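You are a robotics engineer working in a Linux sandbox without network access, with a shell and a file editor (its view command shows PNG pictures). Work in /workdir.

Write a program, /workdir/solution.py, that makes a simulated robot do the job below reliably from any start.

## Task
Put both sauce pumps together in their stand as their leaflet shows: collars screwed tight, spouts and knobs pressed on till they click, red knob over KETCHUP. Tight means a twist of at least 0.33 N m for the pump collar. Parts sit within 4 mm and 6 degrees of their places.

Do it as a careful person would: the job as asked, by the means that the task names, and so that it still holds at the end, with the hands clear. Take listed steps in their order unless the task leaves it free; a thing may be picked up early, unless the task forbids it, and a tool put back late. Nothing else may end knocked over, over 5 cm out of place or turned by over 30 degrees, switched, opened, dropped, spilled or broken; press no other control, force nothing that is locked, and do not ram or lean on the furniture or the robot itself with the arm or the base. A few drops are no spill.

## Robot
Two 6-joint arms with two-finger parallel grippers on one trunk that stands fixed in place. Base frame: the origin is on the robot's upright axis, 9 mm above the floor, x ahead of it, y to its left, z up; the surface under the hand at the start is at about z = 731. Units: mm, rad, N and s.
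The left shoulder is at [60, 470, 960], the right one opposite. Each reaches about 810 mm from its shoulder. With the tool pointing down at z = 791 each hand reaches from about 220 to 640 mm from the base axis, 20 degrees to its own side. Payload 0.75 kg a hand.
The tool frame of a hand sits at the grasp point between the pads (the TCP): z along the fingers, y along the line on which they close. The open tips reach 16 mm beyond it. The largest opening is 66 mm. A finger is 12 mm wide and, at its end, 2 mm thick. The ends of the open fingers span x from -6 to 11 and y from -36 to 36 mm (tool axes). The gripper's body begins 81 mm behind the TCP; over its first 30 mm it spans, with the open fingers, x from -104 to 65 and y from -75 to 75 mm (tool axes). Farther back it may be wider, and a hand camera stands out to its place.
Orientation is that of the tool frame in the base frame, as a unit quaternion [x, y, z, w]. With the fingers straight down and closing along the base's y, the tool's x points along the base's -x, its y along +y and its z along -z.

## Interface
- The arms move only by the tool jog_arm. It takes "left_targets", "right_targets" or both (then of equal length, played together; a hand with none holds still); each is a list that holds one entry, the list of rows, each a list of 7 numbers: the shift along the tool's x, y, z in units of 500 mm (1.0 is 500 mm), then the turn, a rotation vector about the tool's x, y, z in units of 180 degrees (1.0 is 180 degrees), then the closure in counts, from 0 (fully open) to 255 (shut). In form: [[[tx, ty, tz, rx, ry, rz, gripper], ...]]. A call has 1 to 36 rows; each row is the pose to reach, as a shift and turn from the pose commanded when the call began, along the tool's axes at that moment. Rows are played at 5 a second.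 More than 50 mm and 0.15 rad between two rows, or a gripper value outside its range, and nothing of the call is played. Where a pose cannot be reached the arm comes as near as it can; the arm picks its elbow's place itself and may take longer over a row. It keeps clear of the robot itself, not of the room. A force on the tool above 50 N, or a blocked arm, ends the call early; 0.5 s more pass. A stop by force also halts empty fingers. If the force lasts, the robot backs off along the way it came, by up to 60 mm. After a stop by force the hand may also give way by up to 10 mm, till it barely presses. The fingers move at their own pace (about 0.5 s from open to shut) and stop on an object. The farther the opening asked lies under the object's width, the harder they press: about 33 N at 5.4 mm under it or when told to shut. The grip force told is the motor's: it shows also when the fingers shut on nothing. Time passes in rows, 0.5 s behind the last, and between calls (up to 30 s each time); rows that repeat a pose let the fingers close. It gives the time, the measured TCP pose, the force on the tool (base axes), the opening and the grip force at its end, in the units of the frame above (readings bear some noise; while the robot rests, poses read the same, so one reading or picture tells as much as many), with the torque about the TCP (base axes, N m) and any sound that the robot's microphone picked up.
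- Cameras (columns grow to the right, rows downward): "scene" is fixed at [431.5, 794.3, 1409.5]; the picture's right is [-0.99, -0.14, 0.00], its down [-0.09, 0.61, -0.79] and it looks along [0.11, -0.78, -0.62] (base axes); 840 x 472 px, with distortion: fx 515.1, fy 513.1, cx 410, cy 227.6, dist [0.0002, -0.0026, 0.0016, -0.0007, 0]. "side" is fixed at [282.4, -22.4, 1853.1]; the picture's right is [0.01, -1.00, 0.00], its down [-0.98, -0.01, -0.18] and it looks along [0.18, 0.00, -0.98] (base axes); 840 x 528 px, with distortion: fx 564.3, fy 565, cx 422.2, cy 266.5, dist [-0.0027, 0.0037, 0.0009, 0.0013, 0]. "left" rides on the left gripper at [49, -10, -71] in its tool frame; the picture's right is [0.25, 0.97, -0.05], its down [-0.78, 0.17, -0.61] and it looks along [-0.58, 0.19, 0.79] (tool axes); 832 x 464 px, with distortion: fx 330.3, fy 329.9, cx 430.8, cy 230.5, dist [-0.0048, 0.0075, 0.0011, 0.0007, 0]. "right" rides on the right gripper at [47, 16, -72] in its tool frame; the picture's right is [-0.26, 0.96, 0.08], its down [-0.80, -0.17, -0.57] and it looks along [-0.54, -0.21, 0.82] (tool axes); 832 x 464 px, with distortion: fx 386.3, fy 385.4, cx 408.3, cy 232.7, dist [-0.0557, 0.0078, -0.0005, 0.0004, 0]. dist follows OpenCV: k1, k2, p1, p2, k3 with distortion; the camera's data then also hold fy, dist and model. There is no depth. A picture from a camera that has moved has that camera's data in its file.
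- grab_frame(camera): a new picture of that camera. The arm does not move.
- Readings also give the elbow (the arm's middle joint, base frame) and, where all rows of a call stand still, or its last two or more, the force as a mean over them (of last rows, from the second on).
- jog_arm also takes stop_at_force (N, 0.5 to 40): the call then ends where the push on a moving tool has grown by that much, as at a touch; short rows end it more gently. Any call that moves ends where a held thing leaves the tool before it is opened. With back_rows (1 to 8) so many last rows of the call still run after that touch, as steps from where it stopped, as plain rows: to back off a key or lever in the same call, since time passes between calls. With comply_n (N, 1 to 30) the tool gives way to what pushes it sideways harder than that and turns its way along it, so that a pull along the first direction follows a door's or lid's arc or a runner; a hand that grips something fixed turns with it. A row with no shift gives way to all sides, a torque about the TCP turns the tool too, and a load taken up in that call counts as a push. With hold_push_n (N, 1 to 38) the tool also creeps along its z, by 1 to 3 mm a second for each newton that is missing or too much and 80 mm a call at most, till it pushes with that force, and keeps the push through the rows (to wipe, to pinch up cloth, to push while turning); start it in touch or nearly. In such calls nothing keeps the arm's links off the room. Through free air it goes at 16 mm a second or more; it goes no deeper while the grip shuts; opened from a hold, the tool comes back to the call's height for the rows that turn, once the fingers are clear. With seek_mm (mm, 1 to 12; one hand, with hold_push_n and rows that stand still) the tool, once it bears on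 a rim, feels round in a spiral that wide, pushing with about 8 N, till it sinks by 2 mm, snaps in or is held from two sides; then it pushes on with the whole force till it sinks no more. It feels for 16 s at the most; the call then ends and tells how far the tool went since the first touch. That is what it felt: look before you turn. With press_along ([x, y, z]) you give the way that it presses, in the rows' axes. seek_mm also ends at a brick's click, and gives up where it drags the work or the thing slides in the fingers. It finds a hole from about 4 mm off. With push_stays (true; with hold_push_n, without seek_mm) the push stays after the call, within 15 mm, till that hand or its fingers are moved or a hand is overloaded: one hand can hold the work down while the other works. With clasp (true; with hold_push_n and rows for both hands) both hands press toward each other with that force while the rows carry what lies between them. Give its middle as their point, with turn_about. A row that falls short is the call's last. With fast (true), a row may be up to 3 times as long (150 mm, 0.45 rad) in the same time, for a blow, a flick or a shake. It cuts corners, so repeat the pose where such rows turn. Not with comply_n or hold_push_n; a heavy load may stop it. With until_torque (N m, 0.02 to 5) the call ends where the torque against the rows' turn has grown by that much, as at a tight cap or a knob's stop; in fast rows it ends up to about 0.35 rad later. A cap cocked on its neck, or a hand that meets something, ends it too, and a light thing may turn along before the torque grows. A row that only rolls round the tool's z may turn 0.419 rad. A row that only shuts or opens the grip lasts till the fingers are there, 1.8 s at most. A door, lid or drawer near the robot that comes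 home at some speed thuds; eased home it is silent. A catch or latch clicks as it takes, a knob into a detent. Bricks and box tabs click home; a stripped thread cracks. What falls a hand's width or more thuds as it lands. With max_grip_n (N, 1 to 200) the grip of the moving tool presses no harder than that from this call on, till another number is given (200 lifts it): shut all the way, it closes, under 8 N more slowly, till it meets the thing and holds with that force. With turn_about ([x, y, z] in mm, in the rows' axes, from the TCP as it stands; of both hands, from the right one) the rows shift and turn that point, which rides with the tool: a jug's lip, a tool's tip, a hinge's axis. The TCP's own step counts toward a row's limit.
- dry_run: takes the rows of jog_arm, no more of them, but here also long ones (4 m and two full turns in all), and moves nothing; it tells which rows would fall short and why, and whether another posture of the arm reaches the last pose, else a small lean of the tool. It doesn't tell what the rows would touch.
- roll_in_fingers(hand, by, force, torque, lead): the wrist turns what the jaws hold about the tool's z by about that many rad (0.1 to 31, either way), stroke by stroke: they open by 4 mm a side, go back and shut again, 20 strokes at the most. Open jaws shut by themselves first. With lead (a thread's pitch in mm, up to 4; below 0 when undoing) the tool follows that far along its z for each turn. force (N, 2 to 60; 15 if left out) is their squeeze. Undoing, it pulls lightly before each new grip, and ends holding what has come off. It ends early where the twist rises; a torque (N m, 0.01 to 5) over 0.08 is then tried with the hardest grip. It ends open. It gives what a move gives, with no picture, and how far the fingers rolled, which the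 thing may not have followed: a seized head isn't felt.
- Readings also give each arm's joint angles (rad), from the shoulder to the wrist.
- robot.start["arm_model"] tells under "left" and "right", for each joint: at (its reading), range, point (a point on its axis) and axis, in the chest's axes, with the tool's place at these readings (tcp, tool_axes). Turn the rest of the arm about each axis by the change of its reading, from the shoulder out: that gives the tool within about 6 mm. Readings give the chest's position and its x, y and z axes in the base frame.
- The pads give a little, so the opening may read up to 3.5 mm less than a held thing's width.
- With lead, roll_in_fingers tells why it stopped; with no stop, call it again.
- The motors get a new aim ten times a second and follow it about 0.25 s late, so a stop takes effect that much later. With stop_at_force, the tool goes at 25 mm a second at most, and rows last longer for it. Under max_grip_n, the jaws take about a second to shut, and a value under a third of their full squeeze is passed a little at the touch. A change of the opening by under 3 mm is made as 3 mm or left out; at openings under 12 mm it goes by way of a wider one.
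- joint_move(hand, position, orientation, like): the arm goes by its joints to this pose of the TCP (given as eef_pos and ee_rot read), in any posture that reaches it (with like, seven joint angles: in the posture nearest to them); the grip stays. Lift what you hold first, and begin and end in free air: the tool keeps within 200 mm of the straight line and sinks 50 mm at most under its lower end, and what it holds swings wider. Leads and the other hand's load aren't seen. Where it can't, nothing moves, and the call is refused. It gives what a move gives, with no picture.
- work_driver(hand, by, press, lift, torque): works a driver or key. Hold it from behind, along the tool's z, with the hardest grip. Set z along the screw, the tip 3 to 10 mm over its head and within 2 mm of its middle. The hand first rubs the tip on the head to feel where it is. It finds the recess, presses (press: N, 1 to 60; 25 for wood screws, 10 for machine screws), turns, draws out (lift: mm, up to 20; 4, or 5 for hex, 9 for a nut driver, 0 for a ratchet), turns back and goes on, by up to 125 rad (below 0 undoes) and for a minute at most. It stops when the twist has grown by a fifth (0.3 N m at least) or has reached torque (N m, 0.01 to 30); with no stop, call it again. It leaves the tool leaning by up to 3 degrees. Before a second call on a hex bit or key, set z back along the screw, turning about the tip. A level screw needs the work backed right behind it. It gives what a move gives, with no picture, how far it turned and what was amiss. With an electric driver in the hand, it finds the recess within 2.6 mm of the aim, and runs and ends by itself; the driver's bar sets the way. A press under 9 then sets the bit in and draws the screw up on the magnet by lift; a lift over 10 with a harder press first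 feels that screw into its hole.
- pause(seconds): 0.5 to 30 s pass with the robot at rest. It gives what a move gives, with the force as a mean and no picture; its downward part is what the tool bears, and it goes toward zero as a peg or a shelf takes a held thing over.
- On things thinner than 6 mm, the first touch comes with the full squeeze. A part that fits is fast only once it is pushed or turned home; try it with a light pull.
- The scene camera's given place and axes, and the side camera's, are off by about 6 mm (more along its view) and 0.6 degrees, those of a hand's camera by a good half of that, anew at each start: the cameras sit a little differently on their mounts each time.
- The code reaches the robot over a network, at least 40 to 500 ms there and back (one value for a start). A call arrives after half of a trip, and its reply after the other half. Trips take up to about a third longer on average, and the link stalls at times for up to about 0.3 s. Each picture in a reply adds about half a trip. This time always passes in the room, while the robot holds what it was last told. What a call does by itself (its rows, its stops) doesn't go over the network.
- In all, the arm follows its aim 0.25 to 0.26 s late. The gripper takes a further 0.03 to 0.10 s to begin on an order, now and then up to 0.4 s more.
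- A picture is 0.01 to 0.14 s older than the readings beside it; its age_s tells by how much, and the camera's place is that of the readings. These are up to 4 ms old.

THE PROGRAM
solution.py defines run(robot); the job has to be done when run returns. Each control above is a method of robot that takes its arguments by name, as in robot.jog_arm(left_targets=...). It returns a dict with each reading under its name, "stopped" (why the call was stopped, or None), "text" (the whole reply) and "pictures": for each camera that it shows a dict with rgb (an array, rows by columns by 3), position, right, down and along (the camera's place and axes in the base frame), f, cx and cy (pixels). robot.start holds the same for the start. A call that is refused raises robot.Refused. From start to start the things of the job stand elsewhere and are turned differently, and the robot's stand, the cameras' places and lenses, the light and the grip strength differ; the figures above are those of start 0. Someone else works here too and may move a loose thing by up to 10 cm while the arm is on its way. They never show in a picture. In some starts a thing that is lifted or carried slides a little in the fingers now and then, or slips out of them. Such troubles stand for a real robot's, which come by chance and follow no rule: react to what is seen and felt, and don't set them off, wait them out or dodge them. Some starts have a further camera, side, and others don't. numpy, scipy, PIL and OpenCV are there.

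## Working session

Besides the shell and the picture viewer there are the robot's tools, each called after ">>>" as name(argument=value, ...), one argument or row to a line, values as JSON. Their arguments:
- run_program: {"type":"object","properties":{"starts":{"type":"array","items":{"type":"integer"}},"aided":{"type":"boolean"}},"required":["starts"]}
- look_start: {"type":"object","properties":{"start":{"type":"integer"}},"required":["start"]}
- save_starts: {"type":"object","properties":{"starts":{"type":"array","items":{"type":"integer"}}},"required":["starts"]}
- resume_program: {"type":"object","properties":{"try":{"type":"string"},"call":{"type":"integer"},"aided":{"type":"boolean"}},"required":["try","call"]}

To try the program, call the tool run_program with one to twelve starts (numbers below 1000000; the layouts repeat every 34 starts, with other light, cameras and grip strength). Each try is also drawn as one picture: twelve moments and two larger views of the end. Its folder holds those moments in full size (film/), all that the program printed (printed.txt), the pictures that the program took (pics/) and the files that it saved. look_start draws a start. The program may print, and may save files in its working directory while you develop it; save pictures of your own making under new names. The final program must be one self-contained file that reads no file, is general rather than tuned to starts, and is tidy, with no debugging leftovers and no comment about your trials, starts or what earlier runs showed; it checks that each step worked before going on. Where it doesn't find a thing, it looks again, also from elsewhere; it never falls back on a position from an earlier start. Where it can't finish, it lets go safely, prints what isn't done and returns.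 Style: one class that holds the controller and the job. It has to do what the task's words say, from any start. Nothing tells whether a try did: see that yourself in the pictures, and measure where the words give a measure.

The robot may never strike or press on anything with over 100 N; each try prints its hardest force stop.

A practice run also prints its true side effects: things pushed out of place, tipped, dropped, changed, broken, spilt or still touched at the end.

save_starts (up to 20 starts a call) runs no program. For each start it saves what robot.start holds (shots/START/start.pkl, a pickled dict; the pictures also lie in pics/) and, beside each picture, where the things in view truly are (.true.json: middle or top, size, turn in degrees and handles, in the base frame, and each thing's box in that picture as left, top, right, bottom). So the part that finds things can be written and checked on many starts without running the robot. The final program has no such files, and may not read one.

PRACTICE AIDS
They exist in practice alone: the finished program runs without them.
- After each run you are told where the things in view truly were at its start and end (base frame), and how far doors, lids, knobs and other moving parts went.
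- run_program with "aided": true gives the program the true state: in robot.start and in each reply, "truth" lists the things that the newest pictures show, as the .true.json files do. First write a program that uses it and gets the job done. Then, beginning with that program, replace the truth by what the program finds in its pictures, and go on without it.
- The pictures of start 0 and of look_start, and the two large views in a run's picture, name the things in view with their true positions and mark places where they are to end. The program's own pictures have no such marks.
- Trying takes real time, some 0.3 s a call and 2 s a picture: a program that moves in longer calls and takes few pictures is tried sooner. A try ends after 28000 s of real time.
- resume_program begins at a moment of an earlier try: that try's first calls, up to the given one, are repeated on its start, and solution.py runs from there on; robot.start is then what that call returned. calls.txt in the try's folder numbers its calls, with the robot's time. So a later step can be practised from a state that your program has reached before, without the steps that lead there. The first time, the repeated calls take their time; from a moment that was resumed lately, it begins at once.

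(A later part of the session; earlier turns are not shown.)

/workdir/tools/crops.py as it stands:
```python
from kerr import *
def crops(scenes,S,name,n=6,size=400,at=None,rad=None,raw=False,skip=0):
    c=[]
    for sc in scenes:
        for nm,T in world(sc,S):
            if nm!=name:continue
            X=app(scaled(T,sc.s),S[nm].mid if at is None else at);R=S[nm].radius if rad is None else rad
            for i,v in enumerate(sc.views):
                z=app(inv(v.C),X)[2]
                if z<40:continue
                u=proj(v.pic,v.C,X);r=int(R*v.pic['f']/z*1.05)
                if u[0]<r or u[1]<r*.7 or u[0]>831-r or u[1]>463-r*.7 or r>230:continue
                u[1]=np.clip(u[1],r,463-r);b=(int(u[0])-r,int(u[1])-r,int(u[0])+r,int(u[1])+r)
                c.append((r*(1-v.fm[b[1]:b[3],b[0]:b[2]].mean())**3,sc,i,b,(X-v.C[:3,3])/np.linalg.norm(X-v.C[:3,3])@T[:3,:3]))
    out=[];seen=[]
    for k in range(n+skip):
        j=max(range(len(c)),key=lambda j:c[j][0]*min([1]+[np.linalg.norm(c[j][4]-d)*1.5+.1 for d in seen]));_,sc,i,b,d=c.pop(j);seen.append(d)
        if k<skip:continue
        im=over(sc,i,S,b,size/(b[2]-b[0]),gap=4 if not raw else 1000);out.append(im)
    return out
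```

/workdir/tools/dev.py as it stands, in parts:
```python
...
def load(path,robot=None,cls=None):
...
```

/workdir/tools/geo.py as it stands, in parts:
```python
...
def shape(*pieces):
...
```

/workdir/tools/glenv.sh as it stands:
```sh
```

View /workdir/v/a.png

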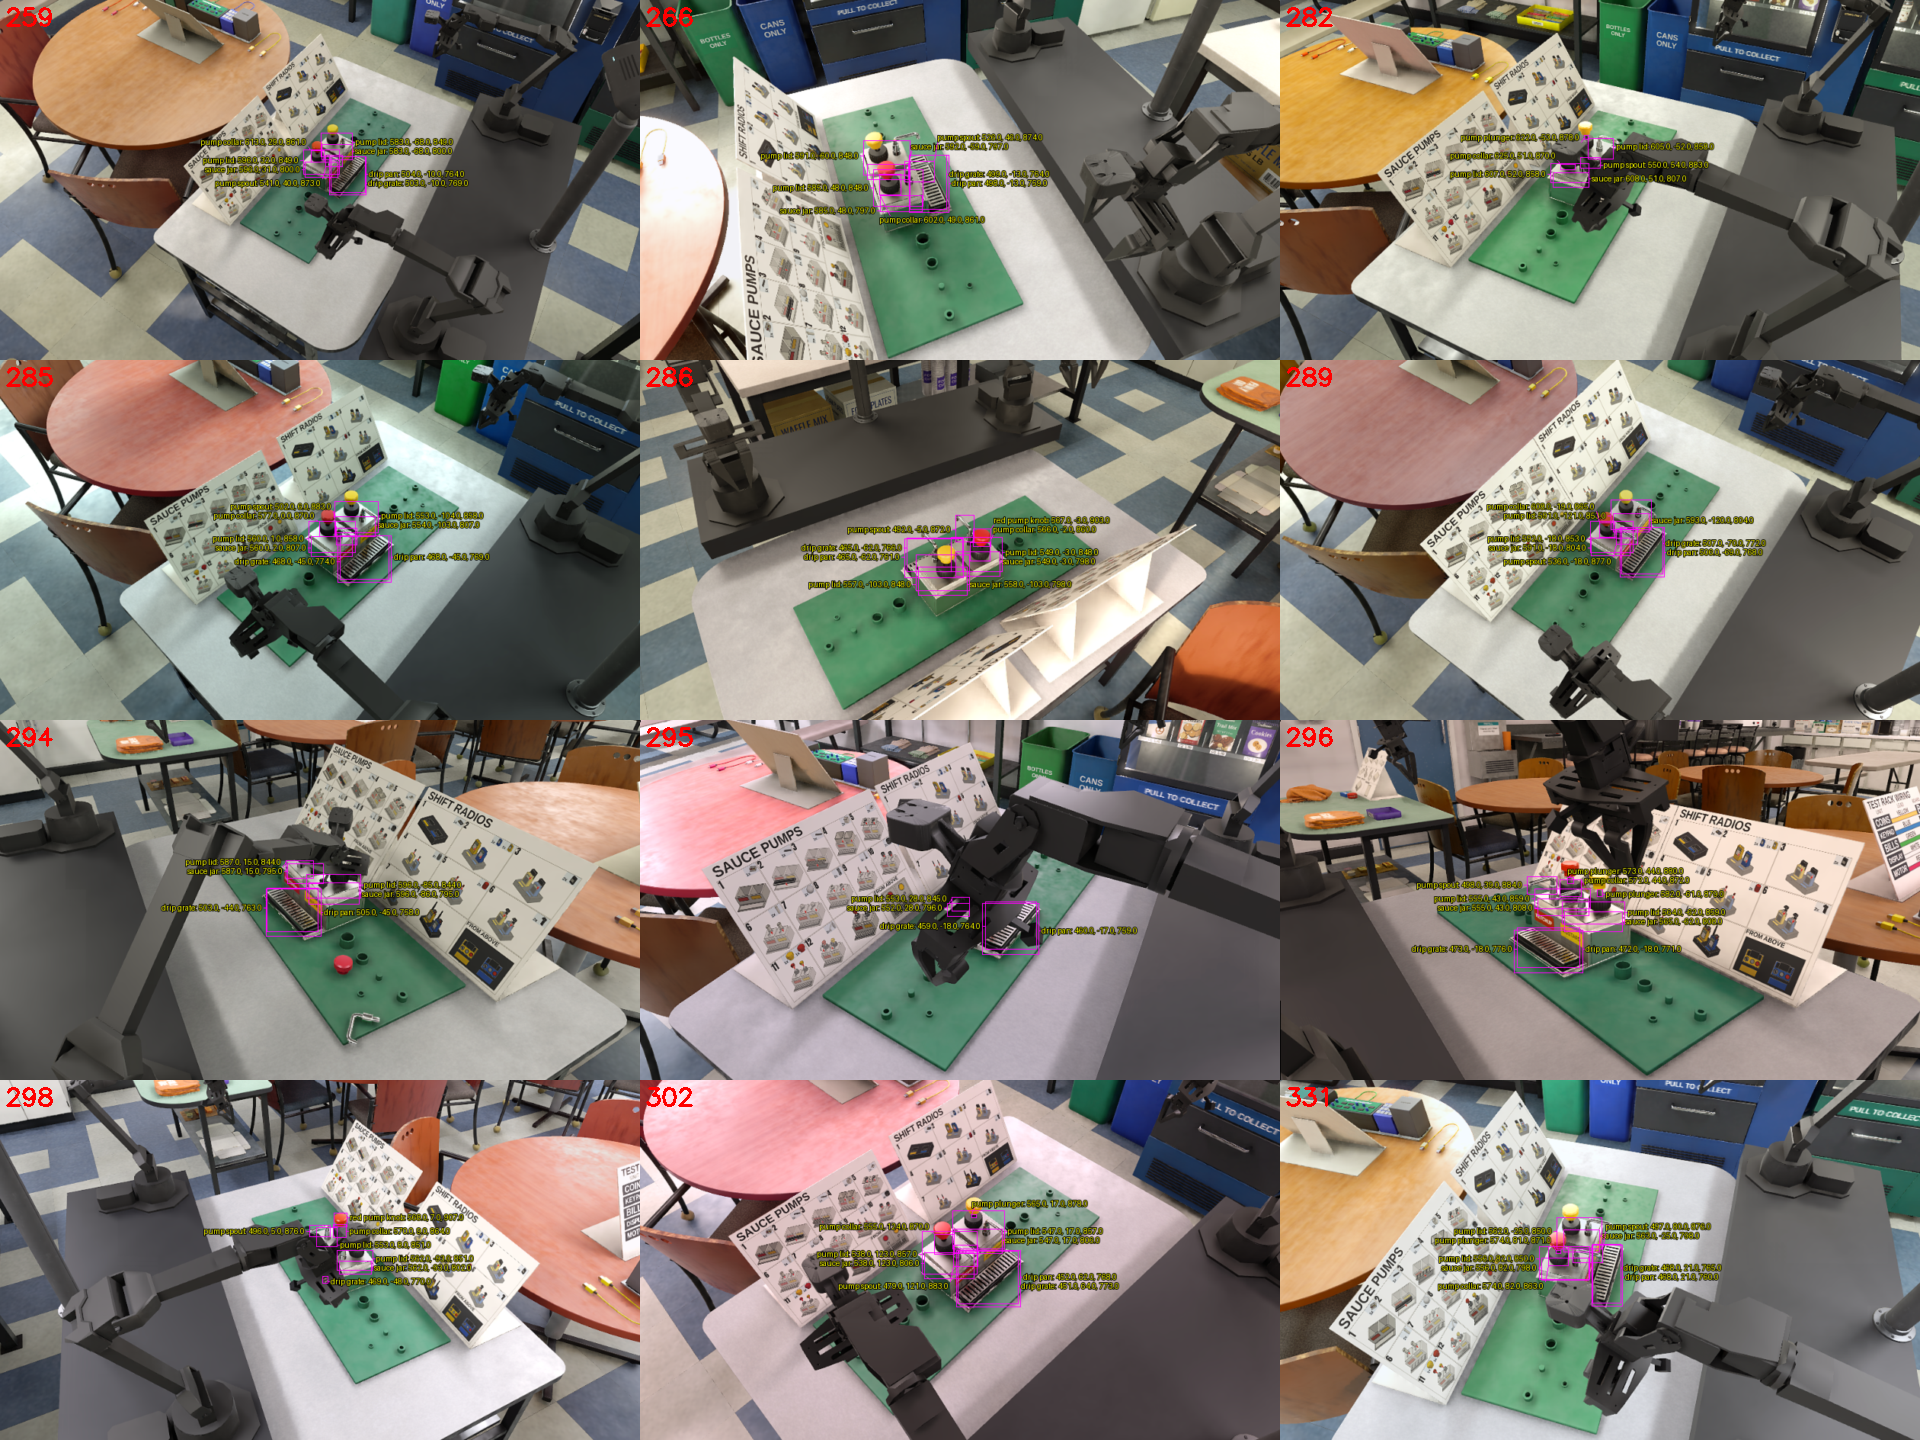

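```bash
cd /workdir && . tools/env.sh; ls tools | tr '\n' ' '; ls shots | tr '\n' ' '; ls shots/5 shots/5/pics
```

```text
__pycache__ audit.py ba.py boot.py bot.py build.py casts.py clean.py crops.py cutouts.py dev.py ed.py ends.py env.sh ffit.py finals.py geo.py geom0.py gl.py glenv.sh kerr.py kin.py label.py lag.py leaf.py m2.py measure0.py mock.py pano.py patch.py pics.py plungers.py qs.py raw.py rebuild.py relabel.py render.py rooms.py s_turn.py scales.json seats.py sheet.py show.py showreal.py slips.py spouts.py stub.py sumup.py synth.py tdry.py tfail.py tfind.py tflip.py tlid.py tmap.py tplan.py tplunge.py tpress.py train.py treal.py truth.py tseg.py tslip.py tstand.py tsweep.py tswing.py twild.py view.py wb.py widen.py x_pop.py x_rod.py x_screw.py zoom.py 0 1 10 11 12 13 14 15 16 17 18 19 2 20 21 22 23 24 25 26 263 27 28 29 3 30 31 32 33 34 35 36 37 38 39 4 40 41 42 43 44 45 46 47 48 49 5 50 51 52 53 6 7 8 9 shots/5:
pics
start.pkl

shots/5/pics:
000_left.json
000_left.png
000_left.true.json
000_right.json
000_right.png
000_right.true.json
000_scene.json
000_scene.png
000_scene.true.json
000_side.json
000_side.png
000_side.true.json
```

```bash
cd /workdir && . tools/env.sh; cat tools/leaf.py; ls boot | head -5; ls boot/5
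```

```text
import sys; sys.path.insert(0,'tools')
from crops import *
scenes,dim=pickle.load(open('v/scenes6.pkl','rb'));S=shapes(dim);sift=cv2.SIFT_create();bf=cv2.BFMatcher()
def und(p,u):return cv2.undistortPoints(np.array(u,'f')[None],np.array([[p['f'],0,p['cx']],[0,p['fy'],p['cy']],[0,0,1]]),np.array(p['dist']))[:,0]
rng=np.random.default_rng(0)
for sc in scenes:
    K=[sift.detectAndCompute(v.pic['rgb'],(~v.fm).astype('u1')) for v in sc.views];P=[]
    for i in range(len(K)):
        for j in range(i):
            a,b=sc.views[i],sc.views[j]
            if a.hand!=b.hand or np.linalg.norm(a.C[:3,3]-b.C[:3,3])<50 or min(len(K[i][0]),len(K[j][0]))<60:continue
            m=[x for x,y in bf.knnMatch(K[i][1],K[j][1],k=2) if x.distance<.65*y.distance]
            if len(m)<8:continue
            u=und(a.pic,[K[i][0][x.queryIdx].pt for x in m]);w=und(b.pic,[K[j][0][x.trainIdx].pt for x in m])
            X=cv2.triangulatePoints(inv(a.C)[:3],inv(b.C)[:3],u.T,w.T).T;X=X[:,:3]/X[:,3:];c=app(inv(a.C),X);P+=list(app(inv(sc.B),X[np.linalg.norm(c[:,:2]/c[:,2:]-u,axis=1)<.003])/sc.s)
    P=np.array(P);P=P[(P[:,0]>140)&(P[:,0]<400)&(P[:,2]>0)];sc.pl={}
    for sg in(1,-1):
        Q=P[P[:,1]*sg>0];A=np.c_[Q[:,1:],np.ones(len(Q))]
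        best=max((np.abs(A@np.linalg.lstsq(A[k],Q[k,0])[0]-Q[:,0])<2 for k in rng.integers(len(Q),size=(300,3))),key=np.sum)
        c=np.linalg.lstsq(A[best],Q[best,0])[0];print(sc.start,sg,c.round(3),best.sum(),len(Q),Q[best].min(0).round(),Q[best].max(0).round());sc.pl[sg]=c
sc=scenes[0];out=[]
ims=[(v.pic['rgb'],v.fm) for s in scenes for v in s.views]
for st in(10,17,23):
    L=pickle.load(open(f'runs/010_start{st}/log.pkl','rb'))
    for h in SIDE:
        E=[e for e in L if e['cam']==h];fm=np.percentile([e['pic']['rgb'].max(2) for e in E],75,axis=0)<105;fm=cv2.dilate(fm.astype('u1'),np.ones((9,9)))>0
        ims+=[(e['pic']['rgb'],fm) for e in E]
K=[sift.detectAndCompute(a,(~m).astype('u1')) for a,m in ims]
for sg in(1,-1):
    y,t=np.meshgrid(np.linspace(520,-40,1232) if sg>0 else np.linspace(40,-520,1232),np.linspace(390,-30,924));c=sc.pl[sg];z=t/np.hypot(1,c[1])
    X=app(scaled(sc.B,sc.s),np.stack([c[0]*y+c[1]*z+c[2],y,z],-1));acc=0;ws=1e-30
    for v in sc.views:
        uv=proj(v.pic,v.C,X).clip(-9,9999).astype('f');d=X-v.C[:3,3];n=np.linalg.norm(d,axis=2);w=cv2.remap((~v.fm).astype('f'),uv,None,0)*(d@v.C[:3,2]/n>.55)*(100/n)**12;acc=acc+cv2.remap(v.pic['rgb'],uv,None,2)*w[...,None];ws=ws+w
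    ref=(acc/ws[...,None]).astype('u1')
    for it in range(3):
        k0,d0=sift.detectAndCompute(ref,None);st=[];sw=[]
        for (a,fm),(k,d) in zip(ims,K):
            if len(k)<50:continue
            m=[x for x,y in bf.knnMatch(d,d0,k=2) if x.distance<.75*y.distance]
            if len(m)<30:continue
            u=np.float32([k[x.queryIdx].pt for x in m]);H,ok=cv2.findHomography(u,np.float32([k0[x.trainIdx].pt for x in m]),cv2.RANSAC,3)
            if H is None or ok.sum()<30:continue
            if len({x.trainIdx for x,o in zip(m,ok[:,0]) if o})<28 or not .3<np.linalg.det(H/(H[2]@np.r_[u[ok[:,0]>0].mean(0),1]))<30:continue
            hull=cv2.fillConvexPoly(np.zeros(fm.shape,'u1'),cv2.convexHull(u[ok[:,0]>0].astype('i')),1)*~fm
            paper=np.percentile(a[hull>0],70,axis=0);w=np.exp(-cv2.distanceTransform(1-hull,2,3)/20)*~fm/abs(np.linalg.det(H/(H[2]@np.r_[u[ok[:,0]>0].mean(0),1])))
            st.append(cv2.warpPerspective((a*([205,205,195]/paper)).clip(0,255).astype('u1'),H,(1232,924),flags=2));sw.append(cv2.warpPerspective(w.astype('f'),H,(1232,924),flags=0))
        sw=np.array(sw);o=np.argsort(-sw,0)[:3];T=np.take_along_axis(np.array(st),o[...,None],0);w=np.take_along_axis(sw,o,0);ref=np.where((w[2]>w[0]*.05)[...,None],np.median(T,0),T[0]).astype('u1')
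    out.append(ref)
np.save('data/leaf_raw.npy',out);sheet([o[...,::-1] for o in out],'v/a.png',2,.75)
runs_006_start3
runs_006_start6
runs_010_start10
runs_010_start17
runs_010_start23ls: cannot access 'boot/5': No such file or directory
```

```bash
cd /workdir && . tools/env.sh; cat > tools/leafcheck.py <<'E'
"""Warps the leaflet of every saved start onto the reference and compares panel by panel."""
import numpy as np,cv2,glob
ref=np.load('data/leaf_raw.npy')[0];small=cv2.resize(ref,None,fx=.3,fy=.3,interpolation=cv2.INTER_AREA)
cv2.imwrite('v/b.png',ref[...,::-1])
asift=cv2.AffineFeature_create(cv2.SIFT_create(),3);k0,d0=asift.detectAndCompute(small,None);sift=cv2.SIFT_create();bf=cv2.BFMatcher();tiles=[]
g0=cv2.GaussianBlur(cv2.cvtColor(small,cv2.COLOR_RGB2GRAY),(0,0),1).astype('f')
for n in range(54):
    im=cv2.imread(f'shots/{n}/pics/000_scene.png')[...,::-1].copy();k,d=sift.detectAndCompute(im,None);m=sorted(bf.match(d,d0),key=lambda x:x.distance)[:90]
    H,ok=cv2.findHomography(np.float32([k0[x.trainIdx].pt for x in m]),np.float32([k[x.queryIdx].pt for x in m]),cv2.RANSAC,2.5)
    if H is None or ok.sum()<14:print(n,'-',end='; ');continue
    w=cv2.warpPerspective(im,H,small.shape[1::-1],flags=cv2.WARP_INVERSE_MAP|2);g=cv2.cvtColor(w,cv2.COLOR_RGB2GRAY).astype('f')
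    cc=np.corrcoef(g[60:240,50:320].ravel(),g0[60:240,50:320].ravel())[0,1];print(n,int(ok.sum()),round(cc,2),end='; ')
    t=w[20:260,30:340,::-1].copy();cv2.putText(t,str(n),(250,25),0,.8,(0,0,255),2);tiles.append(t)
while len(tiles)%6:tiles.append(0*tiles[0])
cv2.imwrite('v/a.png',np.vstack([np.hstack(tiles[i:i+6]) for i in range(0,len(tiles),6)]))
E
python tools/leafcheck.py
```

```text
0 76 0.93; 1 63 0.9; 2 67 0.89; 3 78 0.9; 4 50 0.85; 5 42 0.92; 6 -; 7 55 0.94; 8 72 0.92; 9 72 0.87; 10 34 0.9; 11 -; 12 36 0.92; 13 76 0.91; 14 64 0.89; 15 69 0.91; 16 22 0.89; 17 76 0.88; 18 60 0.78; 19 -; 20 33 0.92; 21 70 0.91; 22 82 0.87; 23 72 0.9; 24 26 0.86; 25 39 0.89; 26 34 0.9; 27 22 0.84; 28 30 0.91; 29 79 0.89; 30 42 0.9; 31 19 0.89; 32 64 0.86; 33 -; 34 73 0.89; 35 54 0.87; 36 63 0.89; 37 70 0.88; 38 74 0.91; 39 43 0.89; 40 68 0.9; 41 64 0.95; 42 -; 43 -; 44 74 0.92; 45 46 0.87; 46 57 0.89; 47 67 0.88; 48 -; 49 78 0.92; 50 34 0.87; 51 50 0.93; 52 68 0.88; 53 51 0.86; 
```

View /workdir/v/a.png

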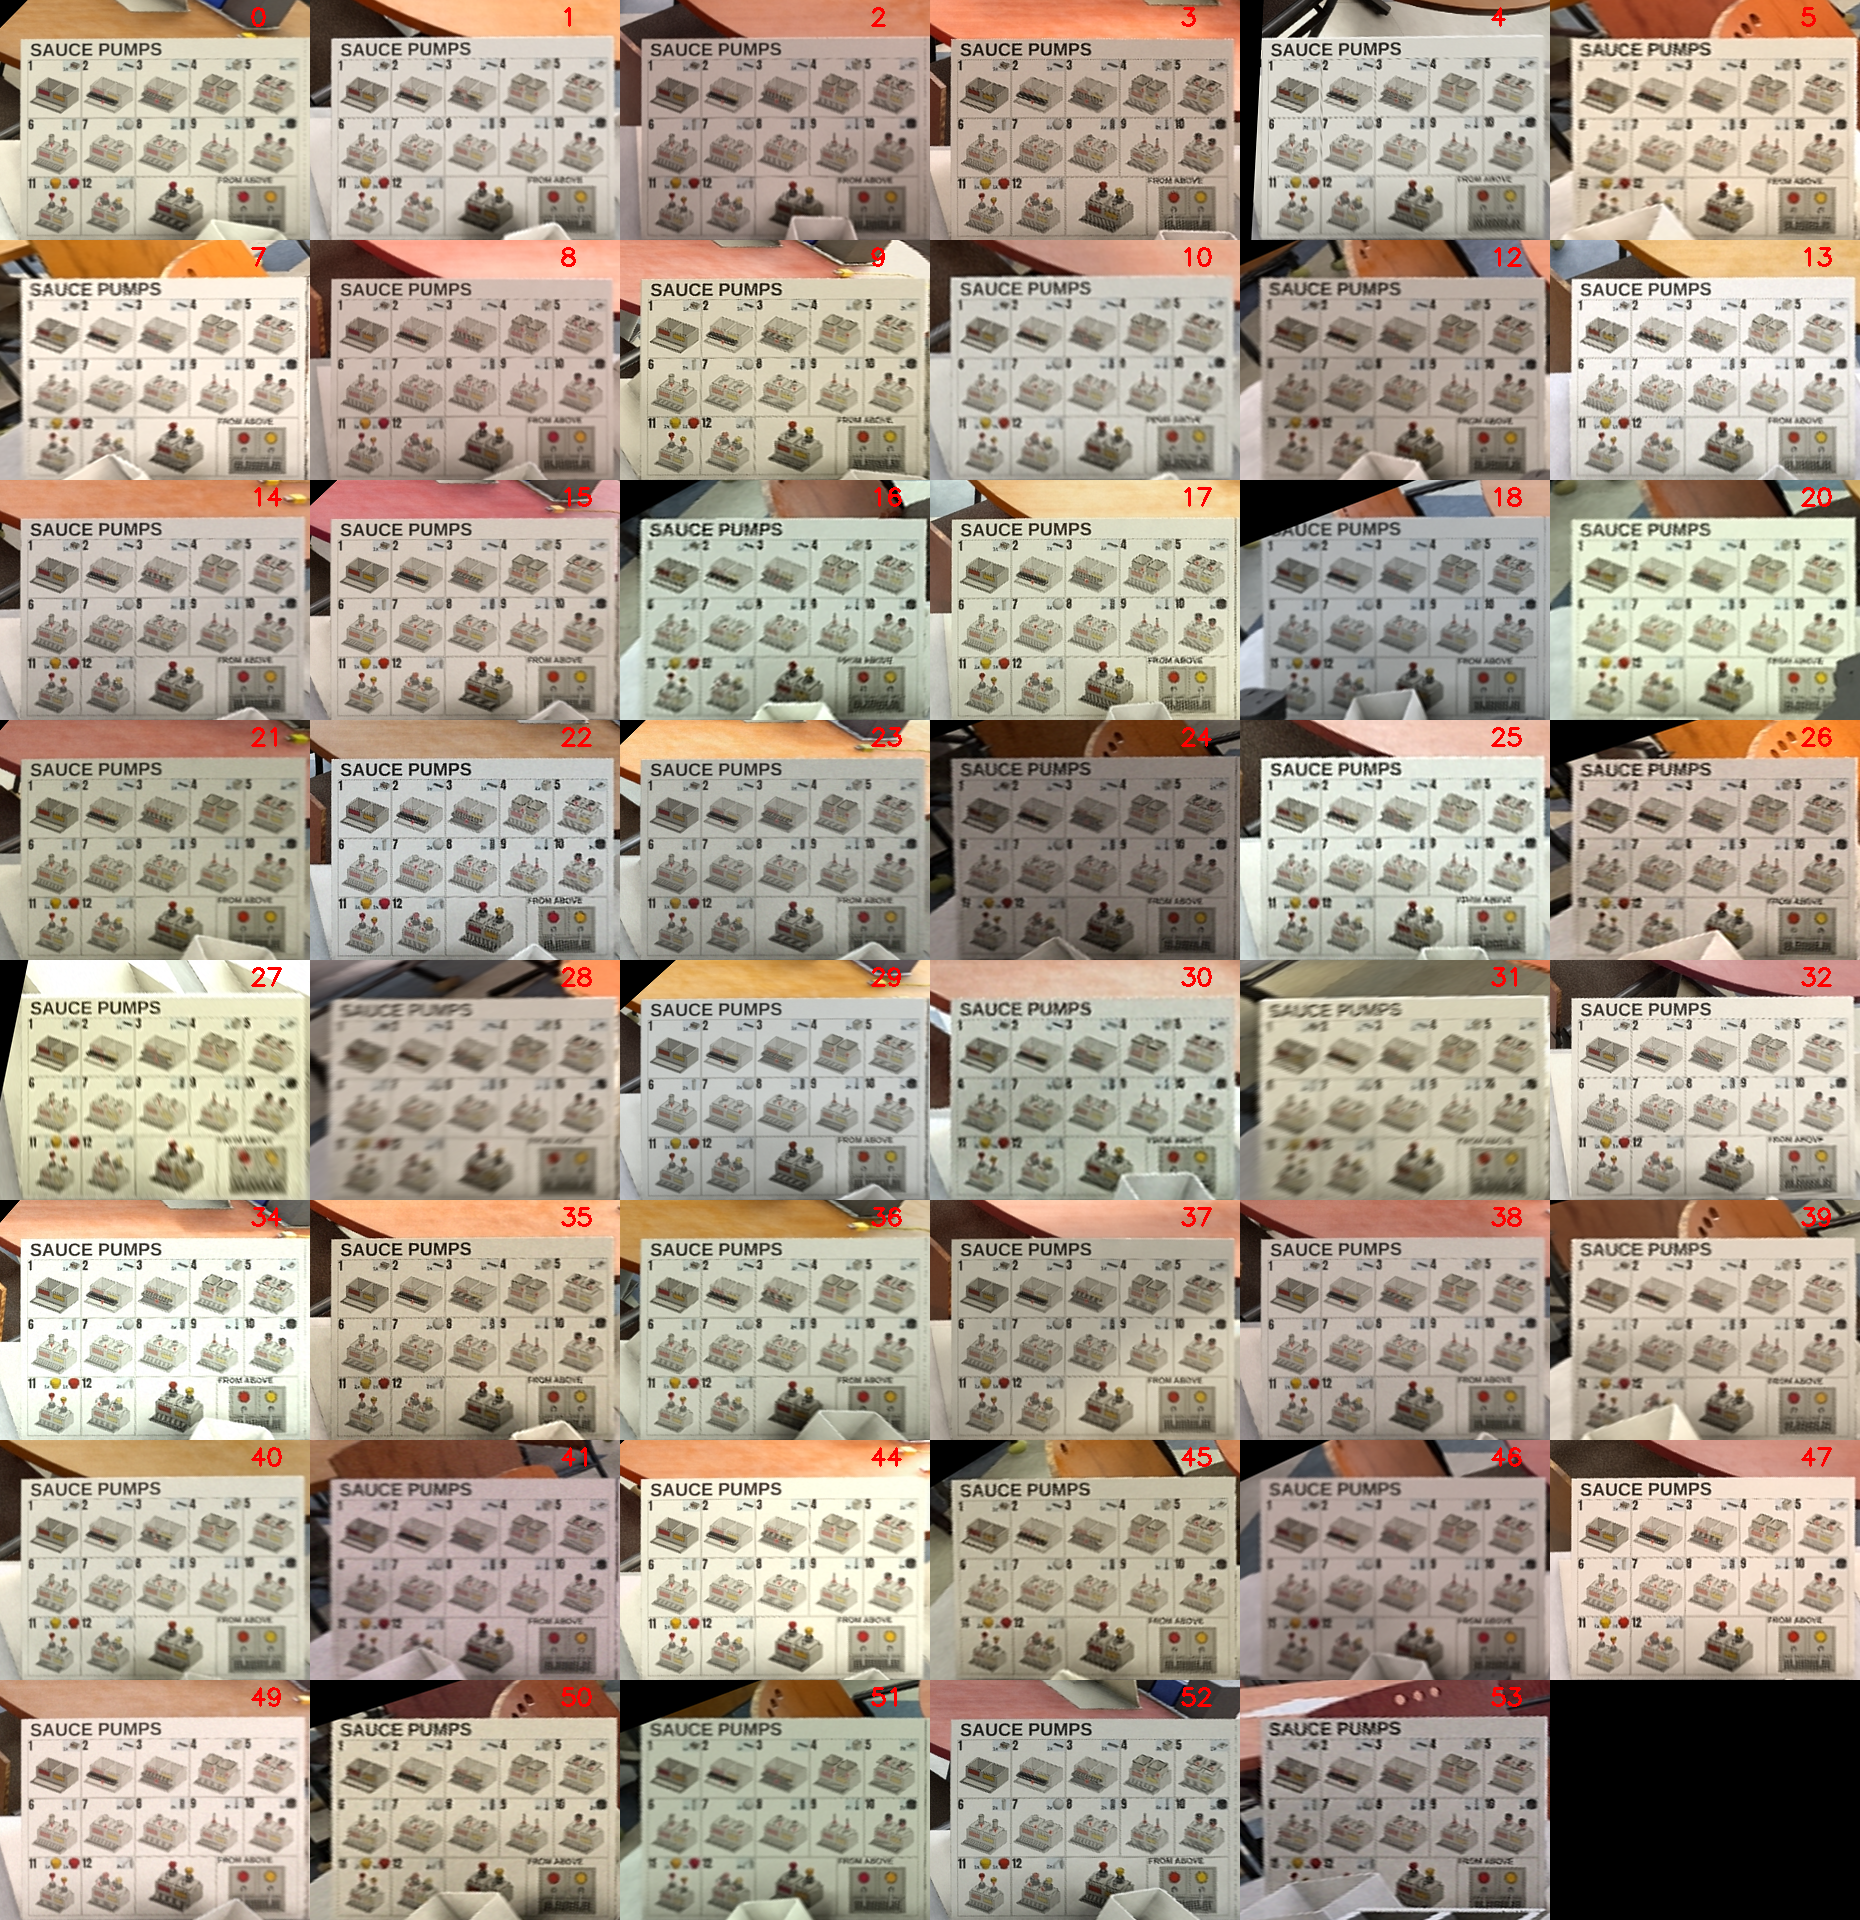

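```bash
cd /workdir && . tools/env.sh; for d in runs/02[89]_* runs/03[07]_* runs/040_*; do grep -q "push_home spout" $d/trace.txt && echo "$(basename $d | sed 's/_start/ /'): $(grep 'pose_in spout\|heard: snap\|put_in spout\|push_home spout\|xx push_home' $d/trace.txt | sed -n '/put_in spout/,$p' | awk '/put_in/{printf "|"} /snap/{printf "*"} /xx/{printf "X";next} /push_home spout/{printf "P"} /pose_in/{gsub(/[][]/," "); if($NF!="None" && $10>-20) printf "(%s %s y%s z%s)",$5,$6,$7,$10}')"; done | cut -c1-230
```

```text
028 173: |(-0. -4.5 y-1.5 z1.9)PXPXPXP*(-0.5 -2.3 y-0.2 z1.1)|(0.8 -4.2 y0.2 z1.6)P*(0.8 -3.2 y0.8 z2.1)
028 182: |(0.8 -4.6 y1.8 z1.9)P*(-0. 0.3 y-0. z0.)|(0.4 -3.8 y1.2 z1.4)P*(-0.3 -1. y0.7 z0.8)
028 193: |(-0.8 -4.8 y2.2 z1.6)P*(-0.6 0.6 y2. z-1.1)|(-0.6 -3.3 y2.4 z0.9)P*(0.3 -1.1 y1.2 z2.)
028 202: |(-1.1 -4.8 y3.6 z2.)P*(-0.3 -0.1 y0.7 z0.3)|(-0.9 -3.3 y6.4 z1.)P*(-0.9 -0.1 y1.4 z0.2)
029 176: |(-0.5 -4.1 y1.6 z1.)P*(1.8 -1.3 y1.4 z0.3)|(-0.3 -4.1 y-0.6 z1.2)PXP*(-0.8 -1. y-0.7 z1.)
029 177: |(1.5 -4.4 y2.1 z1.4)P*(0.4 2. y-2.6 z0.2)|(0.7 -3.5 y-0.9 z0.8)P*(-0.3 -0.3 y1. z0.2)
029 187: |(0.2 -4. y-1.1 z1.7)P*(1. -0.2 y0.5 z0.2)|(-0.9 -4.1 y1.3 z1.9)P*(-0.8 -1.3 y1.3 z1.5)
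029 191: |(0.2 -4.7 y-0.8 z2.)P*(-1.1 -0.9 y0.4 z-0.1)|(1. -5. y1.9 z1.8)P*(-0.1 0.1 y1.3 z0.2)
029 200: |(-1. -4. y2.1 z1.)P*(-1.1 -1.9 y-0.7 z0.5)|(-0.1 -4.9 y1.5 z1.5)P*(-0.3 -2.1 y1.5 z1.4)
030 204: |(-0.5 -3.1 y-0.3 z1.9)P*(-0.1 -2.1 y1.1 z2.3)|(-0.7 -3.8 y-1.9 z1.9)P*(0.2 -0.6 y0.8 z0.7)
030 206: |(1.9 -4.5 y2.1 z1.8)P*(0.9 0.7 y1.4 z-0.3)|(-0.1 -3.5 y0.8 z0.6)P*(-0.2 -0. y1. z0.2)
030 209: |(1.5 -4.7 y0.8 z1.5)P*(0.7 -1.4 y2.8 z1.)|(-0.6 -3.4 y1. z1.5)P*(1.4 -1. y1.6 z1.)
030 214: |(-0.5 -4.6 y2. z2.)P*(0.1 0.1 y1.3 z0.4)|(-0.7 -3.4 y2.8 z1.2)P*(-0.3 -0.9 y1.4 z0.5)
030 218: |(1.1 -2.9 y2.9 z0.2)P*(-0.1 0.3 y1.1 z0.6)|(0.5 -4.1 y-1.7 z1.8)P*(-1.5 0.4 y0.7 z0.8)
030 220: |(-0.3 -5.3 y2.9 z2.)P*(0.5 0.1 y0.7 z-0.1)|*(0. -0.3 y-0.6 z0.1)
030 223: |(-1. -3.6 y-1.6 z1.6)P*(0.5 -1.2 y0.5 z0.6)|(0.3 -4.5 y-0.2 z1.6)P*(-0.3 -1.4 y2.1 z0.8)
030 226: |(0.7 -3.6 y-0.9 z0.9)PXPXP*(0.3 -1.8 y1.2 z0.8)|(1.1 -4.7 y2.1 z1.6)PXP*(0.1 0.7 y1.3 z0.4)
030 232: |(0.5 -4.2 y3.8 z1.1)P*(-2. -1.8 y1.3 z0.4)|(1.2 -3.8 y3.7 z0.9)P*(0.9 -0.3 y0.2 z0.)
030 233: |(-0.3 -4.3 y2.6 z1.9)P*(0.2 0.2 y1.4 z0.2)|(-2. -3.9 y1. z1.2)PXP*(0.1 -0.6 y0.8 z0.4)
037 249: |(-0.1 -5. y-0.2 z1.7)P*(-0.3 0.3 y1.6 z0.2)|(-0.5 -4.1 y0.8 z1.4)P*(-0.3 -1.3 y1.6 z0.6)
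037 250: |(-1.4 -4.2 y4.1 z2.6)P*(0.2 -0.4 y1.4 z1.1)|(1.8 -4. y4.1 z0.8)P*(0.2 -0.7 y2.9 z0.4)
037 265: |(-0.6 -4.3 y3.3 z1.7)P*(-0.6 -0.8 y1.5 z0.2)|(-0.3 -3.3 y1.2 z1.2)P*(0.3 -0.5 y0.9 z1.)
037 269: |(0. -4.8 y-0.6 z1.8)P*(-0.6 -0.1 y1.1 z0.8)|(-0.2 -4.6 y-0.4 z1.9)P*(-0.4 -1. y0.9 z1.2)
037 271: |(-0. -4.7 y2.3 z1.5)P*(-0.1 -2.2 y1.9 z0.6)|*(-1.1 -0.5 y-0.3 z0.6)
040 259: |(0.2 -4.3 y1.2 z1.7)P*(-0.7 -1. y1.8 z0.9)|(-0.5 -3.8 y3.5 z1.5)P*(0.2 -0.5 y1.1 z0.5)
040 266: |(1.1 -5.1 y3.5 z2.5)P*(-0.1 -2.9 y1.3 z1.2)|(1. -2.3 y-2. z1.5)P*(-0.5 -1.4 y-0. z0.9)
040 282: |(0.4 -4.8 y3.8 z2.)P*(0. -0.2 y1.2 z0.9)|(-0.8 -4.4 y-4.4 z1.)P*(0.2 -0.3 y1.7 z0.4)
040 285: |(1.1 -4.2 y-0.4 z1.4)P*(-0.3 -1.9 y-0.3 z1.)|(-1.4 -3.4 y4.9 z0.7)P*(-0.1 -1.7 y0.9 z1.2)
040 286: |(1.3 -5.4 y-0.3 z2.7)P*(-0.3 -1.4 y0.5 z0.9)|(0.5 -4.1 y2.9 z2.3)P*(0.1 0.1 y1.5 z0.6)
040 289: |(-0.2 -2. y1.3 z-0.2)P*(0.1 -2.2 y1.8 z1.2)|(0.6 -4.9 y-3.2 z2.4)P*(-0.2 -0.6 y-0.5 z0.9)
040 295: |(-0.4 -3.5 y-3.3 z0.8)P*(-0.2 -0.5 y1.5 z0.7)|(0.3 -4.1 y0.5 z1.6)P*(-1. -1.6 y2. z1.1)
040 296: |(0.6 -4.1 y0.1 z1.3)P*(0.7 -2.5 y1.9 z1.)|(0.6 -4.1 y4.6 z1.5)P*(-0.5 -0.6 y1.7 z0.8)
040 298: |(-0.2 -2.3 y2.5 z0.1)P*(0.4 -0.2 y0.9 z1.3)|(-0. -4.2 y1.9 z1.7)P*(0.1 -0.4 y1.4 z0.7)
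040 302: |(-1.5 -4.7 y3.5 z2.1)P*(-0.8 -0.9 y1.3 z1.4)|(-0.2 -4.2 y3.4 z1.3)P*(-0.2 -0.7 y2.1 z1.3)
040 331: |(0.3 -4.4 y1.1 z1.5)P*(0.3 -0.6 y1.1 z0.8)|(0. -3.6 y1.3 z1.)PXP*(-0.3 -1.8 y1.6 z-0.1)
```

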